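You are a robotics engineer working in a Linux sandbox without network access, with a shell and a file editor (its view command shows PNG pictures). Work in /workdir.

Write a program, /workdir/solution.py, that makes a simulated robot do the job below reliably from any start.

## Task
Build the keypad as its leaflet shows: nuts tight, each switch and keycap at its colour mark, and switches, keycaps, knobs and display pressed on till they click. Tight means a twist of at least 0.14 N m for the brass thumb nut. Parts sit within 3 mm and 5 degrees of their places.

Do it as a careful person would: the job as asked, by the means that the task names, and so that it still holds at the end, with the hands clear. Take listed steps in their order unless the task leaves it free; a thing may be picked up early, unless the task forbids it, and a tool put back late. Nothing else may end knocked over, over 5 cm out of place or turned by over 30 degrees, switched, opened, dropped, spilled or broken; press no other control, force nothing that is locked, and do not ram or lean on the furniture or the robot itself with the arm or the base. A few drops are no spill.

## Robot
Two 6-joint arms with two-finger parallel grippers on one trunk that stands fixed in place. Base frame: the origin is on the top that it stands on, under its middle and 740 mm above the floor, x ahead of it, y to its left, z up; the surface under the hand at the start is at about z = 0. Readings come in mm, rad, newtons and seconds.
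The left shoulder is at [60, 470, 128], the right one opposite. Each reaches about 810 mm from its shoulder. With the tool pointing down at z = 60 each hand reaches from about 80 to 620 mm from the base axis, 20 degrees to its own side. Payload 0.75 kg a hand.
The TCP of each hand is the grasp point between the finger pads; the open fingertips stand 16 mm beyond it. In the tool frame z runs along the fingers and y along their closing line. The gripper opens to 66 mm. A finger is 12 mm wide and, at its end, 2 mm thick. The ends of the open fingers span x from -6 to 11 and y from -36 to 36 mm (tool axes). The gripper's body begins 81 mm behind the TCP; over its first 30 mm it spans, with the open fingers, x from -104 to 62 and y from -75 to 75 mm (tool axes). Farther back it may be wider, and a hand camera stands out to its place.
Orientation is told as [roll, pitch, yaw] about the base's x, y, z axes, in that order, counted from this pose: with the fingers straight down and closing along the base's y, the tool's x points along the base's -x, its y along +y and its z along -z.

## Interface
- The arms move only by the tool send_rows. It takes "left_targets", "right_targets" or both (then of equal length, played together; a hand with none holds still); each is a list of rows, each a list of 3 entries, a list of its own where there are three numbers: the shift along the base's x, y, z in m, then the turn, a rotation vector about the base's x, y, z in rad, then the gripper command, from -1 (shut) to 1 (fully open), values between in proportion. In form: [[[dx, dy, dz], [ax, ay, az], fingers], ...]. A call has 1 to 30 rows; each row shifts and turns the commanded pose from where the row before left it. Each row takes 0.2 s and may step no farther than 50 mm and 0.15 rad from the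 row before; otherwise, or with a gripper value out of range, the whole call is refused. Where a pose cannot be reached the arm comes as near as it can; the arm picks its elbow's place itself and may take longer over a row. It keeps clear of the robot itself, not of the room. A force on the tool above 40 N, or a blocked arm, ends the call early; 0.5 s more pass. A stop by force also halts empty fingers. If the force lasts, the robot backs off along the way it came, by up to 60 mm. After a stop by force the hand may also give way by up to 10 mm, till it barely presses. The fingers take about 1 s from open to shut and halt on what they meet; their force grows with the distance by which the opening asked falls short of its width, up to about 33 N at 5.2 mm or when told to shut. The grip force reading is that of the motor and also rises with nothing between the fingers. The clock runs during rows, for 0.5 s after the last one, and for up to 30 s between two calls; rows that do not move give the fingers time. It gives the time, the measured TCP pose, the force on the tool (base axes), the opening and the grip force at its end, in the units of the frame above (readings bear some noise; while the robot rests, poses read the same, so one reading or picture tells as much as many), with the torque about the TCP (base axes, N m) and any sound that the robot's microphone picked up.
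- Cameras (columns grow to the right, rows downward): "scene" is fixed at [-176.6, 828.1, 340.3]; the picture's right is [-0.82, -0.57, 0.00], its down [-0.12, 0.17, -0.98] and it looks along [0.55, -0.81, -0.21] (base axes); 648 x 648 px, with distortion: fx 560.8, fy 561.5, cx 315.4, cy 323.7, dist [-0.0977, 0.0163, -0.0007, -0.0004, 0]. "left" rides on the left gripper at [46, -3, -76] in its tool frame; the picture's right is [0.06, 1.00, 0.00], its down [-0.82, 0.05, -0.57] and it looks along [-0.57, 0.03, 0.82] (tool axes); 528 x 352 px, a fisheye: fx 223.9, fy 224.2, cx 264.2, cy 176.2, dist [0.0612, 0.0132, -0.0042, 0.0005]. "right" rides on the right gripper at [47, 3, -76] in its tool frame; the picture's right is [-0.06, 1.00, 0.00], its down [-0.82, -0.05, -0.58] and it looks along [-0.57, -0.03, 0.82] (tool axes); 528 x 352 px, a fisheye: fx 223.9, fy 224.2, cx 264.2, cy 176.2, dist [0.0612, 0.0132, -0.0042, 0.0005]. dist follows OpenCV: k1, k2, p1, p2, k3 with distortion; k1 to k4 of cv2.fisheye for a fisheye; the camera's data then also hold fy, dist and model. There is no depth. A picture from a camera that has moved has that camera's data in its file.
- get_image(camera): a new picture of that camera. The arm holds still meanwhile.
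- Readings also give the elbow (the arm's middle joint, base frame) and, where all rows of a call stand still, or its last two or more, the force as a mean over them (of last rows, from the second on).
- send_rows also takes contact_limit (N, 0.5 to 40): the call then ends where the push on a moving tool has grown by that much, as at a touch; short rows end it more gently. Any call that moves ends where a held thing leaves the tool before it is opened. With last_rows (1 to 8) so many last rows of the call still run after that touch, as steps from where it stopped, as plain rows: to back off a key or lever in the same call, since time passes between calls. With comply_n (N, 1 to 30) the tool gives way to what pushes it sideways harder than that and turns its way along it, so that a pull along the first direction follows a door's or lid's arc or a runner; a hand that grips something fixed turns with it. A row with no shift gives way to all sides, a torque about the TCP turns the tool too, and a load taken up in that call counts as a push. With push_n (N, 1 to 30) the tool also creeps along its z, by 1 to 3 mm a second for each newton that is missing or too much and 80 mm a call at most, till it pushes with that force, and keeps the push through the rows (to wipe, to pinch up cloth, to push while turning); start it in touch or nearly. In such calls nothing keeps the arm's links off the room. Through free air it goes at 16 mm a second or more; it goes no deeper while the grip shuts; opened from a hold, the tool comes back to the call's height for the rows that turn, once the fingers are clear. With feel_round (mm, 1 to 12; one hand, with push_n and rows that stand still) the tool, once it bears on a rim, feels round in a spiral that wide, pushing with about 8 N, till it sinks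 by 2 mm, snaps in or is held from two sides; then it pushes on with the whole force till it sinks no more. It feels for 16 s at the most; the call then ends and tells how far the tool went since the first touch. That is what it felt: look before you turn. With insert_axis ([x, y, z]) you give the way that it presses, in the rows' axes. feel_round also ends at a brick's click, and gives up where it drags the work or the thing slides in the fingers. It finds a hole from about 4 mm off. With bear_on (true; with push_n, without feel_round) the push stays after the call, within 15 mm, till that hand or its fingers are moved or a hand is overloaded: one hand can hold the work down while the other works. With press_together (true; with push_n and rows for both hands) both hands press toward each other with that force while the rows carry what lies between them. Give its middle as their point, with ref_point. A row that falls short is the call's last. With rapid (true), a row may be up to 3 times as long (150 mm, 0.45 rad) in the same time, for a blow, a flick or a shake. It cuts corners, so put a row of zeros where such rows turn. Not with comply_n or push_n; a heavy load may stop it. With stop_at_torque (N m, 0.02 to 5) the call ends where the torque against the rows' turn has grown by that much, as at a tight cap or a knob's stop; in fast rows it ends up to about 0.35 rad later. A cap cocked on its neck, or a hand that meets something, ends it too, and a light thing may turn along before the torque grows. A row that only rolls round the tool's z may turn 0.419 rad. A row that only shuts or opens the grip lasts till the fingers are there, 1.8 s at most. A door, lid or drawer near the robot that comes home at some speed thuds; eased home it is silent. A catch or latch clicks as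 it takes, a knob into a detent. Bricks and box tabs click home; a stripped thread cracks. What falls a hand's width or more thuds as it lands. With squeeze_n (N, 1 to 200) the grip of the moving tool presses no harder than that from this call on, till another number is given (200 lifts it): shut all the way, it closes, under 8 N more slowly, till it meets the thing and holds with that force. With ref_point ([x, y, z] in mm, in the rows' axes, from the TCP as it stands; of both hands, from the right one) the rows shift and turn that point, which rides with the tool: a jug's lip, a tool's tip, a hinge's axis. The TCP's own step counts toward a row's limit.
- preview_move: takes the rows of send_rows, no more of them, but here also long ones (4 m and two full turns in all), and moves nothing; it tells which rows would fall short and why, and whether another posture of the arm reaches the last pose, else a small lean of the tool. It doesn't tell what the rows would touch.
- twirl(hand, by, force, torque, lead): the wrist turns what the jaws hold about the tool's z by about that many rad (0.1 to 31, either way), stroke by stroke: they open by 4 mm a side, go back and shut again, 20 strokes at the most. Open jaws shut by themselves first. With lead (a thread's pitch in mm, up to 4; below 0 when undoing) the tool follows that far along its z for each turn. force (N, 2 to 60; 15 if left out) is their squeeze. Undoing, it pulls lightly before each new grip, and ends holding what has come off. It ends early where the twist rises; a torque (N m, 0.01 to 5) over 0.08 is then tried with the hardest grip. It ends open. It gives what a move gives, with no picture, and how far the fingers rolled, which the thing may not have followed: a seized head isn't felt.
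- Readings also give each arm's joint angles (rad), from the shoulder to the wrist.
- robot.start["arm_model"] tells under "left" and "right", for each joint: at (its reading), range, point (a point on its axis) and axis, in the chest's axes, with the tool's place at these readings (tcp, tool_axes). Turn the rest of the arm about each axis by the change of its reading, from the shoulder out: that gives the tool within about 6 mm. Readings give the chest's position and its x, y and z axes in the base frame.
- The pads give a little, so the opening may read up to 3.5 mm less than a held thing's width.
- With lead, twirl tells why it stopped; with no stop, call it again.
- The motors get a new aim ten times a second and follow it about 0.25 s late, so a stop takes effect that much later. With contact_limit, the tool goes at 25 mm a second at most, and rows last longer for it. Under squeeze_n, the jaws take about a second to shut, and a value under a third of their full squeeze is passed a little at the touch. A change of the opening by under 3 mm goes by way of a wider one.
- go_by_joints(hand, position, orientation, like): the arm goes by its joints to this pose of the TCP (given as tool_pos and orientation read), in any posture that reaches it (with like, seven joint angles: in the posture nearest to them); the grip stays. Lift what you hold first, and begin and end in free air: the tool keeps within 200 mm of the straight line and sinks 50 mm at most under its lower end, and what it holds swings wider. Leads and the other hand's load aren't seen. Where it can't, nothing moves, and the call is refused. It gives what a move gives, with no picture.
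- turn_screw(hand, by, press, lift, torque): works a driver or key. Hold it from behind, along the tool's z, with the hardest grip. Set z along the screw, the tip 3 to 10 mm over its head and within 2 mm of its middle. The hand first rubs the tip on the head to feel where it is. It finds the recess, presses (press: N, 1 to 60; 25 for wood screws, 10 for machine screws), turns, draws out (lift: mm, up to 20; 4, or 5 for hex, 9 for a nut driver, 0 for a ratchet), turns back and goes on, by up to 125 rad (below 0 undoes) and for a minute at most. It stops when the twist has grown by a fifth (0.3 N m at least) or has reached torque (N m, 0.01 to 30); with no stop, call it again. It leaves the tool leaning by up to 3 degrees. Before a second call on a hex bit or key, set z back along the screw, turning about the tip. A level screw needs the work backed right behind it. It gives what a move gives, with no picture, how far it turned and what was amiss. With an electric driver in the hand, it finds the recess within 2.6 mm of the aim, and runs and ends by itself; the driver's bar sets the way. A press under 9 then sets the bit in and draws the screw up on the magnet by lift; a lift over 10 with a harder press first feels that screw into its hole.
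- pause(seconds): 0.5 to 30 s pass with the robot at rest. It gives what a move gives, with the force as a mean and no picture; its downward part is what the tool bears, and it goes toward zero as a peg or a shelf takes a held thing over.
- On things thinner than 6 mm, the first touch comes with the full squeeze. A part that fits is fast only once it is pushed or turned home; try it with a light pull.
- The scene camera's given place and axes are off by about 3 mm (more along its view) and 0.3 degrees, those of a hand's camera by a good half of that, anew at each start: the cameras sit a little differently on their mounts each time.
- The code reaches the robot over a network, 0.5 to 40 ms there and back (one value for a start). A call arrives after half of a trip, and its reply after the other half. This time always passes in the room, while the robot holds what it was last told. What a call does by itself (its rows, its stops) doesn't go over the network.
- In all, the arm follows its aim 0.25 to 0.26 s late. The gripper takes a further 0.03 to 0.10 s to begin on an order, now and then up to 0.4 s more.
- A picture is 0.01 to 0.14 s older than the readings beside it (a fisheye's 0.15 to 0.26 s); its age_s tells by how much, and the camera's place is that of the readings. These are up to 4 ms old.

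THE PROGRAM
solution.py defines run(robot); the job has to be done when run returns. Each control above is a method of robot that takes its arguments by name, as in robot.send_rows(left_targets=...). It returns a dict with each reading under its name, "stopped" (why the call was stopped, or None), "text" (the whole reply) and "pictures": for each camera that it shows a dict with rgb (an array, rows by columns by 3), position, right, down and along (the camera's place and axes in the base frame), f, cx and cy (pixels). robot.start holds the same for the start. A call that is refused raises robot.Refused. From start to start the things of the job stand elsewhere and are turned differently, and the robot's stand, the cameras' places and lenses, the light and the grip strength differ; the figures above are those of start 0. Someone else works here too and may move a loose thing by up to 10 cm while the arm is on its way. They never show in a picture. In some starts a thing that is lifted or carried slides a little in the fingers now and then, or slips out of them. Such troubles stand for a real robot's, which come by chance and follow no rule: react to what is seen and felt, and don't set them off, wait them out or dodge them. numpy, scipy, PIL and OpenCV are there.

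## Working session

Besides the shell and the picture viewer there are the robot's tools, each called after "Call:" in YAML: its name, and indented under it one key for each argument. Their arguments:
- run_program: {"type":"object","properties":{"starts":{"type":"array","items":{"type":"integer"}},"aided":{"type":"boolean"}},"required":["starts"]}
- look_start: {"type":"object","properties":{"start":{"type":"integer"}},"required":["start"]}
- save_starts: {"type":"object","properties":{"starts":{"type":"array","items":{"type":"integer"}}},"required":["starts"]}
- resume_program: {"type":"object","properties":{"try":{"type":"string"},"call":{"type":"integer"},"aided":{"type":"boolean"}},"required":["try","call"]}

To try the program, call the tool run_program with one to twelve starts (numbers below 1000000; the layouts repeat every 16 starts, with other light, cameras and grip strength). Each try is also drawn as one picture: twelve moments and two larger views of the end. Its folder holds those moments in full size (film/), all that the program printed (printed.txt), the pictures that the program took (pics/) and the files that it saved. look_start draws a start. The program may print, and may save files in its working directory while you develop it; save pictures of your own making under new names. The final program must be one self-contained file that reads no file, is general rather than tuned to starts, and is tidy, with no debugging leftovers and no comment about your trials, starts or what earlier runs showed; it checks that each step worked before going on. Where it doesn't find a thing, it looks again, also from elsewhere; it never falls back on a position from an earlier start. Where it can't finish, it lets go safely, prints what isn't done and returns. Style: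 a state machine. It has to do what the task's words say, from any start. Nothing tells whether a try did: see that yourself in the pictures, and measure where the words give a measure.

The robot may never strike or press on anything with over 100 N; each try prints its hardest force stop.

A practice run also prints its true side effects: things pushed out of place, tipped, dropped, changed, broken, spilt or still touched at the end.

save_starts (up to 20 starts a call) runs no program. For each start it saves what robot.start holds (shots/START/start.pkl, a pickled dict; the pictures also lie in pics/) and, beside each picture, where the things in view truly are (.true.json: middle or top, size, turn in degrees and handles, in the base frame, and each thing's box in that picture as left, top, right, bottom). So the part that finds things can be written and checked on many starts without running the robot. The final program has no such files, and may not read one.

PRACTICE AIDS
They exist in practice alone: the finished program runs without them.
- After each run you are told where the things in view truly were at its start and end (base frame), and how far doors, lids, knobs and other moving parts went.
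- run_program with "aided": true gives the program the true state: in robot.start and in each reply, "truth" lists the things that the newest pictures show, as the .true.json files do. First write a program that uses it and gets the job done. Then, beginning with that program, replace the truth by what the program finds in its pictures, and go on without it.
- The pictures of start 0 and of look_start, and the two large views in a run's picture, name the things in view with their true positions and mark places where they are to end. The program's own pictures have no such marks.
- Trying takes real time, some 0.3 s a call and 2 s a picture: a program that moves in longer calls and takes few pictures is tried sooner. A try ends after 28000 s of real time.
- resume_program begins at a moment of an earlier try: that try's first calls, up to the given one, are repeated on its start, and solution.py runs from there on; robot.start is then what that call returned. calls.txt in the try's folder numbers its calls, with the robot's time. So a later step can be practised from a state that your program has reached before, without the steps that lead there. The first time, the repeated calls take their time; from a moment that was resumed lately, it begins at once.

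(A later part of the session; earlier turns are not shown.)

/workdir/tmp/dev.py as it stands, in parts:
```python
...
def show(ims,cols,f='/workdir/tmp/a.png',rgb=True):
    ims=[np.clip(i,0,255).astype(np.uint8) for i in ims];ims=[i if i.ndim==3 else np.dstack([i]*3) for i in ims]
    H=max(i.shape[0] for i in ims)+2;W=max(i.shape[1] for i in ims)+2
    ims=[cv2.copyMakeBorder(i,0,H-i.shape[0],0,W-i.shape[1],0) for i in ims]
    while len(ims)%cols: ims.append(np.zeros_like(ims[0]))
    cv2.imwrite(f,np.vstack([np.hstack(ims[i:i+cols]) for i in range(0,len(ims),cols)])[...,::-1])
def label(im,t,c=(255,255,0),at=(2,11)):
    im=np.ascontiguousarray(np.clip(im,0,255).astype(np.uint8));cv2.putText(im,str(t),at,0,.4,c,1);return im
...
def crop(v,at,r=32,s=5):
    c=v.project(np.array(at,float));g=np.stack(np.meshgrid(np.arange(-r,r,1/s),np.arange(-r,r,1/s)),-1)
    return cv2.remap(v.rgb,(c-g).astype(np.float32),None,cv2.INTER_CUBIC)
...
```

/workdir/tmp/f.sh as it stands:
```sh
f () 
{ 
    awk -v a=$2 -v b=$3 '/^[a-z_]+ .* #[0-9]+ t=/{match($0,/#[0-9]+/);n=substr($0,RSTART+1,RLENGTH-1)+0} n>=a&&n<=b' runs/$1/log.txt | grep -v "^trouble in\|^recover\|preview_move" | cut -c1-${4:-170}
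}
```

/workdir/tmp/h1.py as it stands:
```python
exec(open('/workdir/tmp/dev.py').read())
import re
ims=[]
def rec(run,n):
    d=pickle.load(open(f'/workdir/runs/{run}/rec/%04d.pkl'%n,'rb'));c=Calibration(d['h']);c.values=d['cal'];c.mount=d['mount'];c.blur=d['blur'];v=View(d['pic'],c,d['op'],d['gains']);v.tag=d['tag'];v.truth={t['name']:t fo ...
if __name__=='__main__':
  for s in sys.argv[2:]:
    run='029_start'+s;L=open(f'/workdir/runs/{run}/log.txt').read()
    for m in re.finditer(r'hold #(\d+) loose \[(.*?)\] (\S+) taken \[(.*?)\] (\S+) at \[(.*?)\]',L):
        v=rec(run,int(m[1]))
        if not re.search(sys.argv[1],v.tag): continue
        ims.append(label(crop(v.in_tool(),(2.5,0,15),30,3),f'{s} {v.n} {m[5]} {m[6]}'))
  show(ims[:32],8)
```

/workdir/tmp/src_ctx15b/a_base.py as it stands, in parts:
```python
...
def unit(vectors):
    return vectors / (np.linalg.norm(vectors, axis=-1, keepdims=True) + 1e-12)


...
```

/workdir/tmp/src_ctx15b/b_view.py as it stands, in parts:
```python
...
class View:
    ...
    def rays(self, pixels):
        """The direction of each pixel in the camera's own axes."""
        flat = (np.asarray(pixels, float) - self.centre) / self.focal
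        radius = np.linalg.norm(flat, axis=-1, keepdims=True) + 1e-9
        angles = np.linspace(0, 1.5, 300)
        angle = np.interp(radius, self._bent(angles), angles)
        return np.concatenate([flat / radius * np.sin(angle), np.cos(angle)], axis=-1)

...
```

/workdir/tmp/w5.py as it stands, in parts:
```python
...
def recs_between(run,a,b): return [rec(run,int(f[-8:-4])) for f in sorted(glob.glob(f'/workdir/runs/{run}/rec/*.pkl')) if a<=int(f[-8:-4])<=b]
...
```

```bash
cd /workdir; . tmp/f.sh; f 033_start138 590 700 200 | grep "case #\|inspect" | sed -n '1,2p;12,40p' | cut -c1-170; cat > tmp/w7.py <<'EOF'
exec(open('/workdir/tmp/w5.py').read())
V=recs_between('033_start138',597,700)
print([v.n for v in V])
ims=[label(np.clip(v.rgb,0,255).astype(np.uint8),str(v.n)) for v in V[:3]+[v for v in V if v.n in (625,652,655)]]
show(ims,3)
EOF
python3 tmp/w7.py
```

```text
  inspect ('knob', 'grey') [ 307. -381.   11.] [610, 612]  {'capwhi': np.float64(1.0)} 
  inspect ('knob', 'grey') [ 239. -245.   16.] [614]  {'swiwhi': 1.08, 'capwhi': 0.8, 'knogre': 0.64} [ 240.2 -245.4    8. ] [0. 0. 0.]
  inspect ('knob', 'grey') [ 312. -233.   13.] [668]  {'capblu': 1.06} 
  inspect ('knob', 'grey') [ 314. -295.   13.] [670]  {'capyel': 1.09, 'nutbra': 0.68} 
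  inspect ('knob', 'grey') [ 280. -345.   13.] [672]  {'capbro': 1.06, 'nutbra': 0.72} 
  inspect ('knob', 'grey') [ 325. -192.   13.] [674]  {'capred': 1.09} 
  inspect ('knob', 'grey') [ 216. -371.   16.] [677]  {'swiblu': 0.99, 'capblu': 0.76} 
  inspect ('knob', 'grey') [ 219. -132.   16.] [680, 683]  {'capbro': 0.74} 
  inspect ('knob', 'grey') [ 239. -339.   16.] [686]  {'swigre': 1.08, 'capgre': 0.85} 
  inspect ('knob', 'grey') [403.  76.  12.] [690, 692]  {'knogre': np.float64(0.19)} [406.4  72.8  24. ] [24.6 -0.2 -0.4]
  inspect ('knob', 'grey') [201.  29.  30.] [695, 698] K {} 
[601, 605, 608, 610, 612, 614, 617, 621, 625, 629, 632, 634, 636, 638, 641, 644, 647, 649, 652, 655, 658, 661, 663, 666, 668, 670, 672, 674, 677, 680, 683, 686, 690, 692, 695, 698]
```

View /workdir/tmp/a.png

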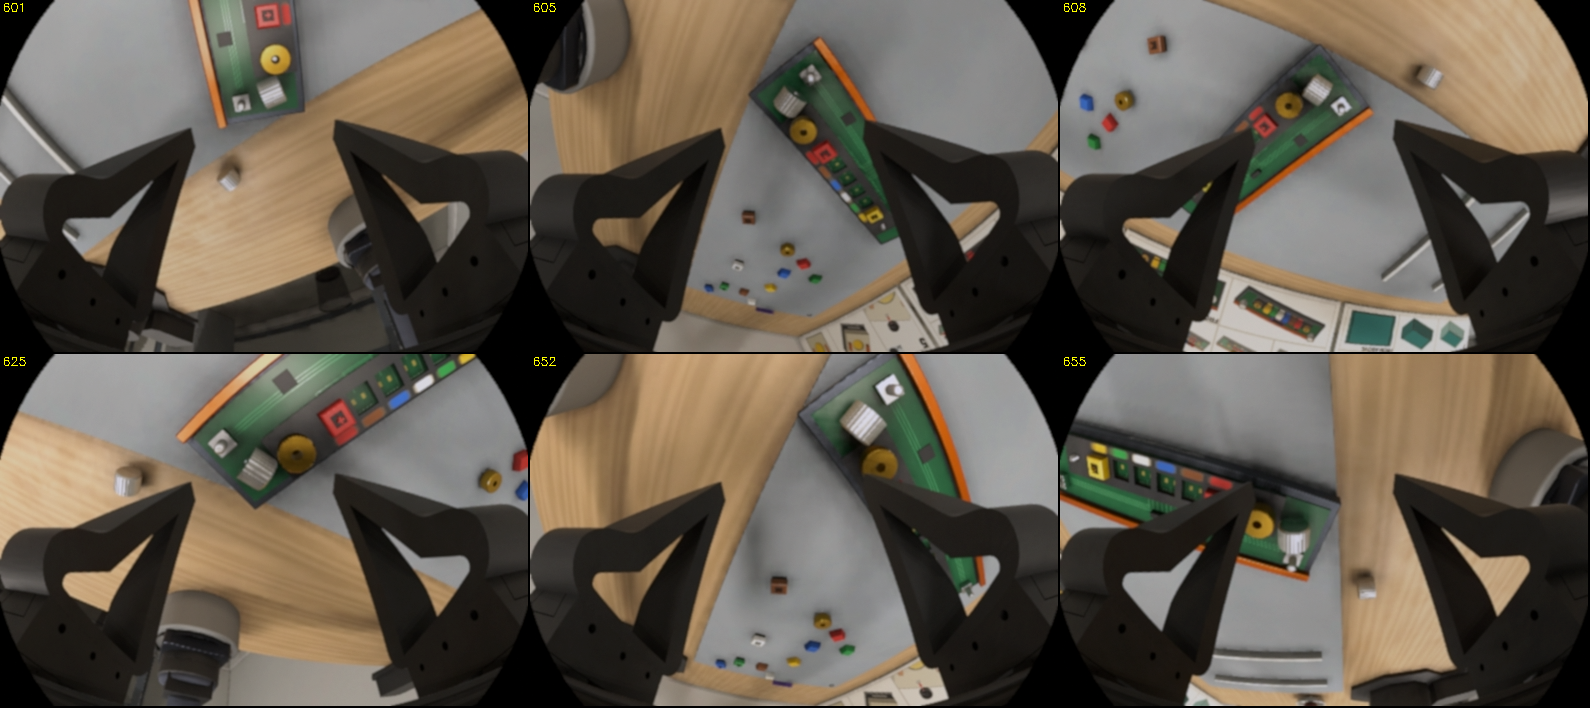

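```bash
cd /workdir; grep -l "knob slipped" runs/0*/log.txt; grep -l "display slipped" runs/0*/log.txt; grep -l "nut slipped" runs/0*/log.txt; grep "case #" runs/033_start138/log.txt | tail -1; cat > tmp/w7.py <<'EOF'
exec(open('/workdir/tmp/w5.py').read())
R='033_start138'
def tri(pairs):
    A=np.zeros((3,3));b=np.zeros(3)
    for n,px in pairs:
        v=rec(R,n);d=unit(v.rays(np.array(px,float)));P=np.eye(3)-np.outer(d,d);A+=P;b+=P@v.camera[:3,3]
    return np.linalg.solve(A,b)
k1=tri([(601,(271,93)),(605,(789-530,103)),(625,(258,468-354)),(652,(863-530,423-354))]);k2=tri([(601,(229,180)),(608,(1430-1060,76)),(625,(127,481-354)),(655,(1366-1060,588-354))])
print(k1,k2)
ims=[]
for at,ns in ((k1,(601,608,625,629,652,655,695,698)),(k2,(601,608,625,629,655,695,698))):
    for n in ns: ims.append(label(crop(rec(R,n),at,25,5),str(n)))
show(ims,5)
EOF
python3 tmp/w7.py; grep -n "def crop" -A8 tmp/dev.py
```

```text
runs/033_start138/log.txt
runs/033_start134/log.txt
runs/029_start51/log.txt
runs/032_start102/log.txt
runs/032_start99/log.txt
runs/033_start138/log.txt
  case #528 [293.2 -13.7   9.4] [  0.   -0.1 -25.1] by [-0.4  0.4  0.1] 0.76 0.60 [116  29] [147  43] newest 0.76
[210.61   4.99 238.56] [196.79  -7.2  252.1 ]
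41:def crop(v,at,r=32,s=5):
42-    c=v.project(np.array(at,float));g=np.stack(np.meshgrid(np.arange(-r,r,1/s),np.arange(-r,r,1/s)),-1)
43-    return cv2.remap(v.rgb,(c-g).astype(np.float32),None,cv2.INTER_CUBIC)
44-def cal_views(st,h,f='cal1.pkl'):
45-    c,V,g,T=survey_views(st,h);c.values=pickle.load(open('/workdir/tmp/'+f,'rb'))[st,h];V=[v for v in V if v.opening>60]
46-    for v in V:v.refresh(g)
47-    return c,V,g,T
48-def recs(run):
49-    out={}
```

View /workdir/tmp/a.png

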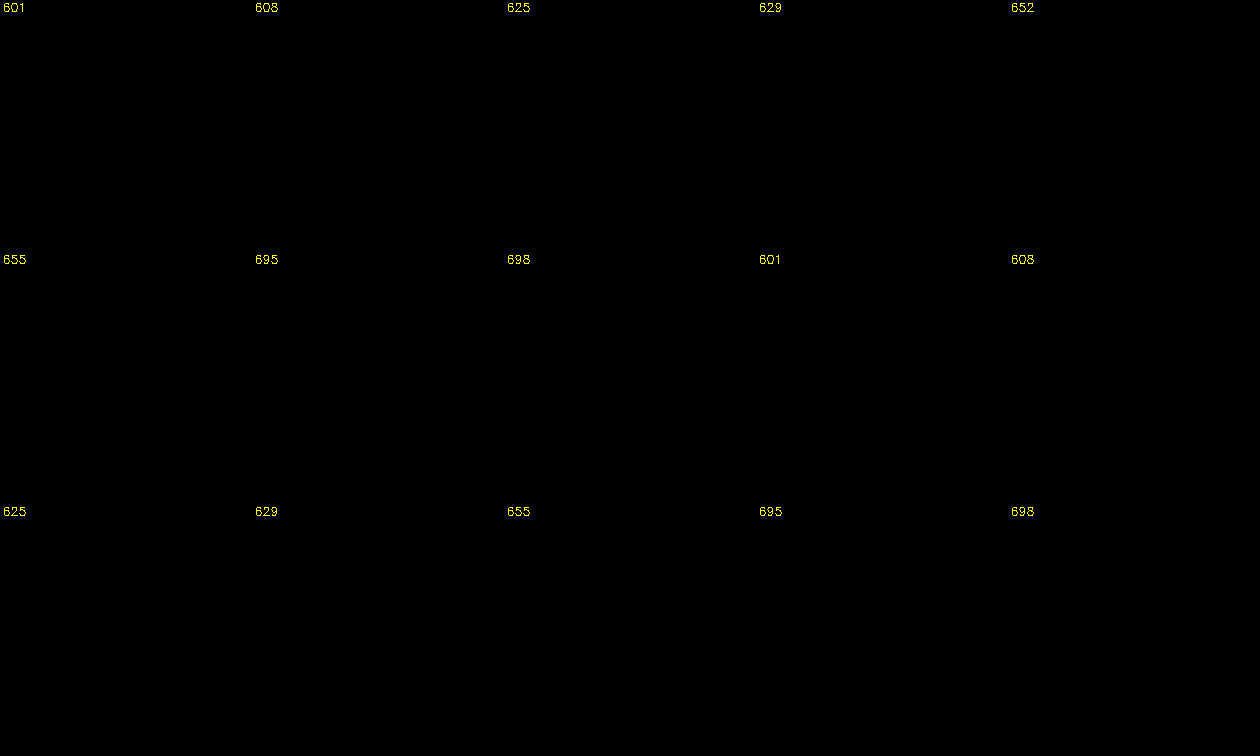

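```bash
cd /workdir; sed -n 1,100p src/b_view.py; grep -n "def show" -A8 tmp/dev.py;  grep -n "def label" -A3 tmp/dev.py
```

```text
# ---------------------------------------------------------------- pictures

TIPS = np.array([3.5, 0, 16.2])     # the middle of the fingertips in the tool's frame
# The outline of the +y finger as its camera sees it, y counted from the pad.
FINGER_OUTLINE = np.array([(13.67, 13.44, -10), (8.46, 2, 16.16), (8.46, 0, 16.16), (-1.35, 0, 16.16),
                           (-23.81, 6.31, -45)])
FINGER_ROOT = np.array([(-25, 5, -62), (-30, 6, -80), (-30, 70, -80), (21, 70, -50), (20.5, 40, -35), (19, 14, -33),
                        (18, 18, -22)])
MAT_GREY = 140.0
MAT_TOP = 8.0


def sample(image, pixels):
    pixels = np.atleast_2d(pixels).astype(np.float32)
    grid = pixels if pixels.ndim == 3 else pixels[None]
    values = cv2.remap(image, grid, None, cv2.INTER_LINEAR, borderMode=cv2.BORDER_REPLICATE)
    return values if pixels.ndim == 3 else values[0]


def trace(corners, step=4.0, margin=0.0):
    """Points along a line through the corners, and the line's direction at each."""
    points, directions = [], []
    for start, end in zip(corners[:-1], corners[1:]):
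        length = np.linalg.norm(end - start)
        if length > 2 * margin:
            along = np.linspace(margin, length - margin, max(2, int(length / step)))
            points.append(start + np.outer(along / length, end - start))
            directions.append(np.tile((end - start) / length, (len(along), 1)))
    return np.vstack(points), np.vstack(directions)


def find_edges(score, pixels, normals, reach):
    """For each pixel: how far along its normal the score falls most steeply, and by how much."""
    steps = np.arange(-reach - 1.5, reach + 1.51, 0.5)
    profile = sample(score, pixels[:, None] + normals[:, None] * steps[None, :, None])
    fall, steps = profile[:, :-4] - profile[:, 4:], steps[2:-2]
    best = 1 + np.argmax((fall * (1 - 0.3 * (steps / reach) ** 2))[:, 1:-1], axis=1)
    before, peak, after = (fall[np.arange(len(pixels)), best + k] for k in (-1, 0, 1))
    shift = np.clip(0.5 * (before - after) / np.minimum(before - 2 * peak + after, -1e-6), -1, 1)
    return steps[best] + 0.5 * shift, peak


class View:
    """A picture of a hand camera, with the arm's joints and opening at that moment."""

    def __init__(self, picture, calibration, opening, gains=(1, 1, 1)):
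        self.calibration, self.opening = calibration, opening
        self.raw = np.asarray(picture["rgb"], np.uint8)
        self.focal = np.array([picture["f"], picture["fy"]])
        self.centre = np.array([picture["cx"], picture["cy"]])
        self.bend = np.array(picture["dist"][:4], float)
        camera = pose(picture["position"])
        camera[:3, :3] = Rotation.from_matrix(np.array([picture[k] for k in ("right", "down", "along")]).T).as_matrix()
        self.joints = joints_for(calibration.side, camera @ inverse(MOUNTS[calibration.side]))
        self.refresh(gains)

    def refresh(self, gains):
        """Takes over the white balance and the calibration as it now stands."""
        self.rgb = self.raw * np.asarray(gains, np.float32)
        self.tool = self.calibration.true_pose(self.joints)
        self.camera = self.tool @ self.calibration.mount
        self.blur = self.calibration.blur
        self.free = self._free_pixels()
        self.scores = {}

    def _free_pixels(self):
        """1 where the picture shows the room, 0 on the fingers and outside the lens."""
        free = np.zeros(self.raw.shape[:2], np.uint8)
        cv2.circle(free, tuple(int(c) for c in self.centre), 250, 1, -1)
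        free[[0, 1, -2, -1]] = 0
        outline = np.vstack([FINGER_OUTLINE, FINGER_ROOT, FINGER_OUTLINE[:1]])
        fingers = np.zeros_like(free)
        for sign in (1, -1):
            points = trace((outline + (0, self.opening / 2, 0)) * (1, sign, 1))[0]
            pixels = self.project(points, self.calibration.mount)
            cv2.fillPoly(fingers, [np.round(pixels * 8).astype(np.int32)], 1, shift=3)
        return (free & (1 - cv2.dilate(fingers, np.ones((3, 3), np.uint8)))).astype(np.float32)

    def blank(self, points, margin=3):
        """Leaves out the pixels of a thing in the hand."""
        hull = cv2.convexHull(np.round(self.project(points)).astype(np.int32))
        covered = cv2.fillConvexPoly(np.zeros(self.free.shape, np.uint8), hull, 1)
        self.free = self.free * (1 - cv2.dilate(covered, np.ones((2 * margin + 1, 2 * margin + 1), np.uint8)))

    def in_tool(self):
        """The same picture with the tool's frame for its world."""
        view = copy(self)
        view.tool, view.camera = np.eye(4), self.calibration.mount
        return view

    def _bent(self, angle):
        (k1, k2, k3, k4), power = self.bend, angle * angle
        return angle * (1 + power * (k1 + power * (k2 + power * (k3 + power * k4))))

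    def project(self, points, camera=None):
        camera = self.camera if camera is None else camera
        local = (points - camera[:3, 3]) @ camera[:3, :3]
        aside = np.hypot(local[..., 0], local[..., 1]) + 1e-9
20:def show(ims,cols,f='/workdir/tmp/a.png',rgb=True):
21-    ims=[np.clip(i,0,255).astype(np.uint8) for i in ims];ims=[i if i.ndim==3 else np.dstack([i]*3) for i in ims]
22-    H=max(i.shape[0] for i in ims)+2;W=max(i.shape[1] for i in ims)+2
23-    ims=[cv2.copyMakeBorder(i,0,H-i.shape[0],0,W-i.shape[1],0) for i in ims]
24-    while len(ims)%cols: ims.append(np.zeros_like(ims[0]))
25-    cv2.imwrite(f,np.vstack([np.hstack(ims[i:i+cols]) for i in range(0,len(ims),cols)])[...,::-1])
26-def label(im,t,c=(255,255,0),at=(2,11)):
27-    im=np.ascontiguousarray(np.clip(im,0,255).astype(np.uint8));cv2.putText(im,str(t),at,0,.4,c,1);return im
28-HH={'left':{'pink':(22,.5),'orange':(22,2),'green':(16,8)},'right':{'red':(13,3),'yellow':(13,2),'green':(13,3),'blue':(13,3),'orange':(22,2),'purple':(12,3)}}
26:def label(im,t,c=(255,255,0),at=(2,11)):
27-    im=np.ascontiguousarray(np.clip(im,0,255).astype(np.uint8));cv2.putText(im,str(t),at,0,.4,c,1);return im
28-HH={'left':{'pink':(22,.5),'orange':(22,2),'green':(16,8)},'right':{'red':(13,3),'yellow':(13,2),'green':(13,3),'blue':(13,3),'orange':(22,2),'purple':(12,3)}}
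29-def mosaic(V,lo,hi,z,step=1.0):
```

```bash
cd /workdir; wc -l src/*; cat src/f_find.py
```

```text
   167 src/a_base.py
   165 src/b_view.py
    92 src/c_align.py
   228 src/d_boards.py
   209 src/e_small.py
   316 src/f_find.py
   333 src/m_arm.py
    82 src/n_survey.py
   187 src/o_plan.py
   841 src/p_job.py
  2620 total


# ---------------------------------------------------------------- finding the small parts

# Each part is (kind, paint), in the leaflet's order.
PARTS = ([("nut", "brass")] * 2 + [(kind, colour) for kind in ("switch", "cap") for colour in COLOURS]
         + [("display", "purple")] + [("knob", "grey")] * 2)
PAINT_HUES = {"red": 3, "brown": 20, "brass": 40, "yellow": 43, "green": 127, "blue": 220, "purple": 263}
FAINT_EDGE = 2.5
STRAY_FLOOR = 14.0      # about how high, in the case's frame, a part rests that has fallen onto the keypad
# How alike a part has to be to count as shown on the keypad.
SHOWN = {"nut": 0.55, "switch": 0.6, "cap": 0.6, "display": 0.6, "knob": 0.5}


def find_mat(views):
    """The corners of the grey mat, as far as it lies on the right arm's side."""
    grid = ground_grid((120, -500), (510, 150), MAT_TOP, 2.0)
    rgb = seen_from_above(views, [view.rgb for view in views], grid)[0]
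    grey = (rgb[..., 0] - rgb[..., 2] < 0.15 * rgb.max(axis=2)) & (rgb.max(axis=2) > 90)
    grey = cv2.morphologyEx(grey.astype(np.uint8), cv2.MORPH_OPEN, np.ones((9, 9), np.uint8))
    _, labels, stats, _ = cv2.connectedComponentsWithStats(grey)
    grey = labels == 1 + np.argmax(stats[1:, cv2.CC_STAT_AREA])
    xs, ys = grid[:, 0, 0], grid[0, :, 1]
    columns, rows = grey.sum(axis=0) > 80, grey.sum(axis=1) > 150
    near, far = xs[grey.argmax(axis=0)], xs[::-1][grey[::-1].argmax(axis=0)]
    slope, *_ = theilslopes(near[columns], ys[columns])
    near, far = (np.median((edge - slope * ys)[columns]) for edge in (near, far))
    end = np.median((ys[grey.argmax(axis=1)] + slope * xs)[rows])
    return apply(level((0, 0, 0), -slope), [(near, end, 0), (far, end, 0), (far, 400, 0), (near, 400, 0)])


def inside(corners, point):
    """How far a point lies inside a polygon; below 0 outside."""
    return cv2.pointPolygonTest(np.array(corners[:, :2], np.float32), (float(point[0]), float(point[1])), True)


def grey_share(view, points):
    """How many of these points show the grey of the mat rather than the table."""
    pixels = view.project(points)
    colours = sample(view.rgb, pixels)[view.shows(pixels)]
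    return np.mean(np.r_[colours[:, 0] - colours[:, 2] < 0.15 * colours.max(axis=1), 0.5])


def floors_at(view, at):
    """The heights on which a small part may rest here, by the colour of the ground around it."""
    grey = grey_share(view, np.vstack([at + circle(diameter, 0) for diameter in (38, 48)]))
    return [MAT_TOP] if grey > 0.8 else [0.0] if grey < 0.2 else [MAT_TOP, 0.0]


def strangeness(view):
    """How much each pixel differs from the ground around it."""
    total = cv2.blur(np.dstack([view.rgb, np.ones_like(view.free)]) * view.free[..., None], (41, 41))
    filled = np.where(view.free[..., None] > 0, view.rgb, total[..., :3] / (total[..., 3:] + 1e-6))
    width = int(55 * view.focal[0] / view.camera[2, 3]) | 1
    ground = cv2.medianBlur(np.clip(filled * 0.8, 0, 255).astype(np.uint8), min(width, 151)) / np.float32(0.8)
    return misfit(view.rgb - shaded(ground, view.rgb)).astype(np.float32)


def blobs(views, region):
    """The places where something small and round stands out from the ground, and how clearly."""
    cell, width = 1.5, 8 / 1.5
    grid = ground_grid(region[0], region[1], 12, cell)
    image = cv2.GaussianBlur(seen_from_above(views, [strangeness(view) for view in views], grid)[0], (0, 0), width)
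    xx, yy, xy = (cv2.Sobel(image, cv2.CV_32F, *order) / 4 for order in ((2, 0), (0, 2), (1, 1)))
    roundness = (-(xx + yy) / 2 - np.hypot((xx - yy) / 2, xy)) * width ** 2
    peaks = (roundness == cv2.dilate(roundness, np.ones((21, 21), np.uint8))) & (roundness > 0.1)
    return list(zip(grid[peaks], roundness[peaks]))


def clear_views(views, at, count):
    """The nearest views that show all of a small part here."""
    ring = at + circle(26, 0)
    usable = [view for view in views if near_camera(view, at, 1.3) and view.shows(view.project(ring)).mean() > 0.85]
    return sorted(usable, key=lambda view: np.linalg.norm(view.camera[:3, 3] - at))[:count]


def edge_field(rgb):
    """For each pixel the direction of its edge, as a doubled angle; 1 long where the edge is clear."""
    image = cv2.GaussianBlur(rgb.astype(np.float32) @ CONTRAST.T, (0, 0), 0.6)
    across, down = cv2.Sobel(image, -1, 1, 0) / 8, cv2.Sobel(image, -1, 0, 1) / 8
    field = np.dstack([np.sum(across ** 2 - down ** 2, axis=2), np.sum(2 * across * down, axis=2)])
    return field / (np.sum(across ** 2 + down ** 2, axis=2, keepdims=True) + np.float32(FAINT_EDGE ** 2))


class Matcher:
    """Compares the edges of a drawn part with those of a picture, up to some mm around a point.

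    With a paint, places of another colour count for less."""

    def __init__(self, view, at, shape, around, paint=None):
        radius = np.linalg.norm(shape.size) / 2
        self.view, self.at, self.shape = view, at, shape
        self.small, large = Patch(view, at, radius), Patch(view, at, radius + around)
        self.field = edge_field(large.rgb) * cv2.erode(large.free, np.ones((5, 5), np.uint8))[..., None]
        self.power = np.sum(self.field ** 2, axis=2)
        self.painted = np.exp(-misfit(large.rgb - nearest_shade(large.rgb, paint))).astype(np.float32) if paint else None

    def match(self, frame):
        """How alike the edges are at best, from 0 to 1, and the pose shifted sideways to that place."""
        drawn = self.small.paint(self.shape, frame, self.shape.inks, np.float32((100, 100, 160)))
        template = edge_field(drawn)
        covered = cv2.dilate((drawn[..., 2] < 130).astype(np.float32), np.ones((3, 3), np.uint8))
        power = cv2.matchTemplate(self.power, covered, cv2.TM_CCORR) + np.sum(template ** 2)
        scores = 2 * cv2.matchTemplate(self.field, template, cv2.TM_CCORR) / power
        if self.painted is not None:
            body = ((drawn[..., 0] > 85) & (drawn[..., 2] < drawn[..., 0] + 20)).astype(np.float32)
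            scores *= np.minimum(0.4 + cv2.matchTemplate(self.painted, body, cv2.TM_CCORR) / (body.sum() + 3), 1)
        _, score, _, pixel = cv2.minMaxLoc(scores)
        pixel = self.view.project(self.at) + pixel - (len(scores) - 1) / 2
        return score, pose(self.view.on_plane(self.view.rays(pixel), self.at[2]) - self.at) @ frame


def paint_of(patches, kind, frame):
    """The paint, among those of this kind of part, that its colour comes nearest to; None if it is like none."""
    shape, totals = SHAPES[kind], np.full((2, 4), 1e-6)
    for patch in patches:
        cover = patch.cover(shape, frame)[..., 1:]
        glare = (patch.rgb.min(axis=2) > 175) & (kind in ("nut", "knob", "display"))
        for material in (BODY, BLACK):
            weights = cover[..., shape.materials[1:] == material].sum(axis=2) ** 4 * patch.free * (1 - 0.95 * glare)
            totals[material] += np.r_[np.tensordot(weights, patch.rgb), weights.sum()]
    body, black = (totals[:, :3] / totals[:, 3:]).astype(np.float32)
    if body.max() < 45 or kind == "switch" and black.max() > 0.8 * body.max():
        return None
    hue, saturation, _ = cv2.cvtColor(body.reshape(1, 1, 3), cv2.COLOR_RGB2HSV).ravel()
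    paints = [paint for other, paint in PARTS if other == kind]
    if saturation < (0.1 if shape.mirrors and not 80 < hue < 170 else 0.24):
        paint = next((paint for paint in paints if paint not in PAINT_HUES), None)
    else:
        apart = {paint: abs(wrap(hue - PAINT_HUES[paint], 360)) for paint in paints if paint in PAINT_HUES}
        paint = min((paint for paint in apart if apart[paint] < 35), key=apart.get, default=None)
    return paint if paint and body.max() > (PAINTS[paint][1] + 0.08) * max(PAINTS[paint][0]) else None


def patches_of(views, kind, frame):
    shape = SHAPES[kind]
    return [Patch(view, apply(frame, shape.middle), np.linalg.norm(shape.size) / 2 + 7) for view in views]


def likeness(views, kind, frame, paint=None):
    """How well a part in this pose matches the edges in the pictures."""
    shape = SHAPES[kind]
    return float(np.mean([Matcher(view, apply(frame, shape.middle), shape, 0, paint).match(frame)[0] for view in views]))


def guesses(view, at, kind, floor, tilts, around, paint=None):
    """For each tilt, how alike the best match is and its pose; the best first."""
    shape, found = SHAPES[kind], []
    for tilt in np.radians(tilts):
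        period = 2 * np.pi if tilt % np.pi else shape.period
        frames = [shape.resting(at, floor, yaw, tilt) for yaw in np.arange(0, period - 0.01, np.pi / 12).tolist() or [0]]
        middle = view.on_plane(view.rays(view.project(at)), apply(frames[0], shape.middle)[2])
        matcher = Matcher(view, middle, shape, around, paint)
        found.append(max((matcher.match(pose(np.r_[(middle - at)[:2], 0]) @ frame) for frame in frames), key=first))
    return sorted(found, key=first, reverse=True)


def standing_parts(view, at, floor, around):
    """For each part that may stand here, a keycap also on its head: how alike it is, and its pose."""
    fits = {}
    for kind, shape in SHAPES.items():
        score, frame = guesses(view, at, kind, floor, (0, 180) if kind == "cap" else (0,), around + 6 * (kind == "display"))[0]
        patches = patches_of([view], kind, frame)
        paint = score > 0.4 and paint_of(patches, kind, frame)
        if paint:
            frame = fit_shape(patches, (kind, paint), frame, (2, 2, 0, 0, 0, 0.15 * bool(shape.period)), (1, 0))
            fits[kind, paint] = max(score, likeness([view], kind, frame)) + 0.1 * (paint in ("grey", "white")), frame
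    return fits


def in_depth(view, other, kind, frame, paint):
    """A pose that fits one picture, shifted along its line of sight to where it fits the other one best."""
    middle = apply(frame, SHAPES[kind].middle)
    depths = np.arange(-24 if middle[2] > 24 else -12, 7.6, 1.5)
    options = [pose(unit(middle - view.camera[:3, 3]) * depth) @ frame for depth in depths]
    return max(options, key=lambda option: likeness([other], kind, option, paint))


def lying_parts(views, at, floor, kind, wanted, mounted):
    """The same for one kind of part in any way that it can lie or lean, from two pictures.

    The wanted paint is looked for first; mounted are the middles of the parts on the keypad, which do not count."""
    shape, fits = SHAPES[kind], {}

    def fitted(frame, margins):
        patches = patches_of(views, kind, frame)
        paint = paint_of(patches, kind, frame)
        if paint:
            spreads = (4, 4, 4, 0.25, 0.25, 0.25 * bool(shape.period or tilt_of(frame)))
            frame = fit_shape(patches, (kind, paint), frame, spreads, margins)
            faint = tilt_of(frame) < 1 if paint in ("grey", "white") else paint == "brass" and 1 < tilt_of(frame) < 2.4
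            paint, fit = paint_of(patches, kind, frame), (likeness(views, kind, frame) + 0.1 * faint, frame)
        if paint and all(np.linalg.norm(apply(frame, shape.middle) - place) > 6 for place in mounted):
            fits[kind, paint] = max(fit, fits.get((kind, paint), fit), key=first)

    for view, other in (views, views[::-1]):
        for _, frame in guesses(view, at, kind, floor, shape.rests, 18, wanted)[:3]:
            fitted(in_depth(view, other, kind, frame, wanted), (2, 2, 1, 1, 0, 0))
    for _, frame in list(fits.values()):
        fitted(frame, (1, 1, 0, 0))
    return fits


def knob_places(views, region):
    """The places that look like a knob, which hardly stands out from the mat but by its edges."""
    found = []
    for at in ground_grid(region[0], region[1], 15, 30.0).reshape(-1, 3):
        for view in clear_views(views, at, 1):
            score, frame = guesses(view, at, "knob", MAT_TOP, (0,), 18)[0]
            found += [(apply(frame, (0, 0, 4)), score)] if score > 0.45 else []
    return sorted(found, key=lambda entry: -entry[1])


class Sighting:
    """Something small that stands out from the ground, with the parts that it is like."""

    def __init__(self, at, clearness, fits, disturbed=False, floor=None):
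        self.at, self.clearness = at, clearness
        self.disturbed = disturbed      # whether it may have fallen or been knocked
        self.floor = floor              # about how high it rests, if it lies on the keypad
        self.ruled_out, self.views = set(), []
        self.tried = []                 # the tool poses with which the hand has reached for it
        self.take(fits)

    def take(self, fits):
        """Takes over these fits, each a likeness and a pose by its part, and the place of a convincing one."""
        self.fits = fits
        score, part = self.best()
        if score > 0.75:
            self.at = self.middle(part)

    def best(self):
        return max(((score, part) for part, (score, _) in self.fits.items()), default=(0, None))

    def score(self, part):
        return self.fits.get(part, (0,))[0]

    def middle(self, part):
        return apply(self.fits[part][1], SHAPES[part[0]].middle)

    def inspect(self, look, part, mounted):
        """Fits the parts to a close picture, and to a second one unless the first plainly shows one that stands upright."""
        self.views, at = [look([])], self.at
        floors = [self.floor] if self.floor else floors_at(self.views[0], at)
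        self.take({} if self.floor else standing_parts(self.views[0], at, np.mean(floors), 14))
        score, seen = self.best()
        plain = score > (0.86 if seen == part else 0.97) and tilt_of(self.fits[seen][1]) < 1
        if not plain or self.disturbed or len(floors) > 1:
            self.at, fits = self.at if seen == part else at, {}
            self.views.append(look(self.views))
            for kind in {other[0] for other in PARTS if other[1] == part[1] or self.score(other) > 0.7}:
                fits.update(lying_parts(self.views, self.at, np.mean(floors), kind, part[1], mounted))
            self.take(fits)

    def split_off(self, part):
        """Keeps the fits that lie where that of this part does. Returns sightings for the convincing ones among the rest."""
        beside = [other for other in self.fits if np.linalg.norm(self.middle(other) - self.middle(part)) > 11]
        others = [Sighting(self.at, 0.5, {other: self.fits[other]}) for other in beside if self.score(other) > 0.75]
        self.fits = {other: fit for other, fit in self.fits.items() if other not in beside}
        self.at = self.middle(part)
        return others

    def rating(self, part, taken_for):
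        """How likely this is the part. What is like no part may still be one that lies on its side."""
        own, rival = self.score(part), self.score(taken_for)
        same_paint = any(paint == part[1] for _, paint in self.fits)
        odd = 0.3 * min(self.clearness, 0.6) + 0.2 * same_paint + 0.2
        return max(own, odd) - 2 * max(rival - max(own, 0.75), 0) + 0.4 * (self.disturbed and own > 0)


def shared_out(sightings, parts):
    """The part that each sighting is taken for, if each of these parts goes to the one that is most like it."""
    parts, taken_for = list(parts), {}
    matches = [(score, sighting, part) for sighting in sightings for part, (score, _) in sighting.fits.items()]
    for _, sighting, part in sorted(matches, key=first, reverse=True):
        if part in parts and sighting not in taken_for:
            parts.remove(part)
            taken_for[sighting] = part
    return taken_for


def find_sightings(views, footprint, region):
    """The small things that lie in a region, outside the footprint of the case."""
    places, sightings = blobs(views, region), []
    for at, _ in knob_places(views, region):
        places += [(at, 0.1)] if all(np.linalg.norm((at - other)[:2]) > 10 for other, _ in places) else []
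    for at, clearness in places:
        if beside_feet(at) > 12 and inside(footprint, at) < -6 and clear_views(views, at, 1):
            options = [standing_parts(view, at, np.mean(floors_at(view, at)), 8) for view in clear_views(views, at, 2)]
            fits = {part: fit for option in options for part, fit in option.items()
                    if fit[0] >= max(other.get(part, fit)[0] for other in options)}
            sightings.append(Sighting(at, clearness, fits))
    return distinct(sightings)


def find_strays(views, case, part, twins):
    """Sightings of a part that may have fallen onto the keypad; twins are the places of things that look like it."""
    (kind, paint), floor, sightings = part, case[2, 3] + STRAY_FLOOR, []
    for at in apply(case, ground_grid((-110, -22), (111, 23), 20, 22.0).reshape(-1, 3)):
        views_here = clear_views(views, at, 2)
        for view, other in zip(views_here, views_here[::-1]):
            score, frame = guesses(view, at, kind, floor, SHAPES[kind].rests, 12, paint)[0]
            if score > 0.5:
                frame = in_depth(view, other, kind, frame, paint)
                score, middle = likeness(views_here, kind, frame, paint), apply(frame, SHAPES[kind].middle)
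                if score > 0.45 and all(np.linalg.norm((middle - place)[:2]) > 10 for place in twins):
                    sightings.append(Sighting(middle, 0.25, {part: (score, frame)}, score > 0.78, floor))
    return distinct(sightings)[:3]


def distinct(sightings):
    """One sighting for each place, the most convincing first."""
    kept = []
    for sighting in sorted(sightings, key=lambda entry: -entry.best()[0]):
        kept += [sighting] if all(np.linalg.norm((sighting.at - other.at)[:2]) > 14 for other in kept) else []
    return kept
```

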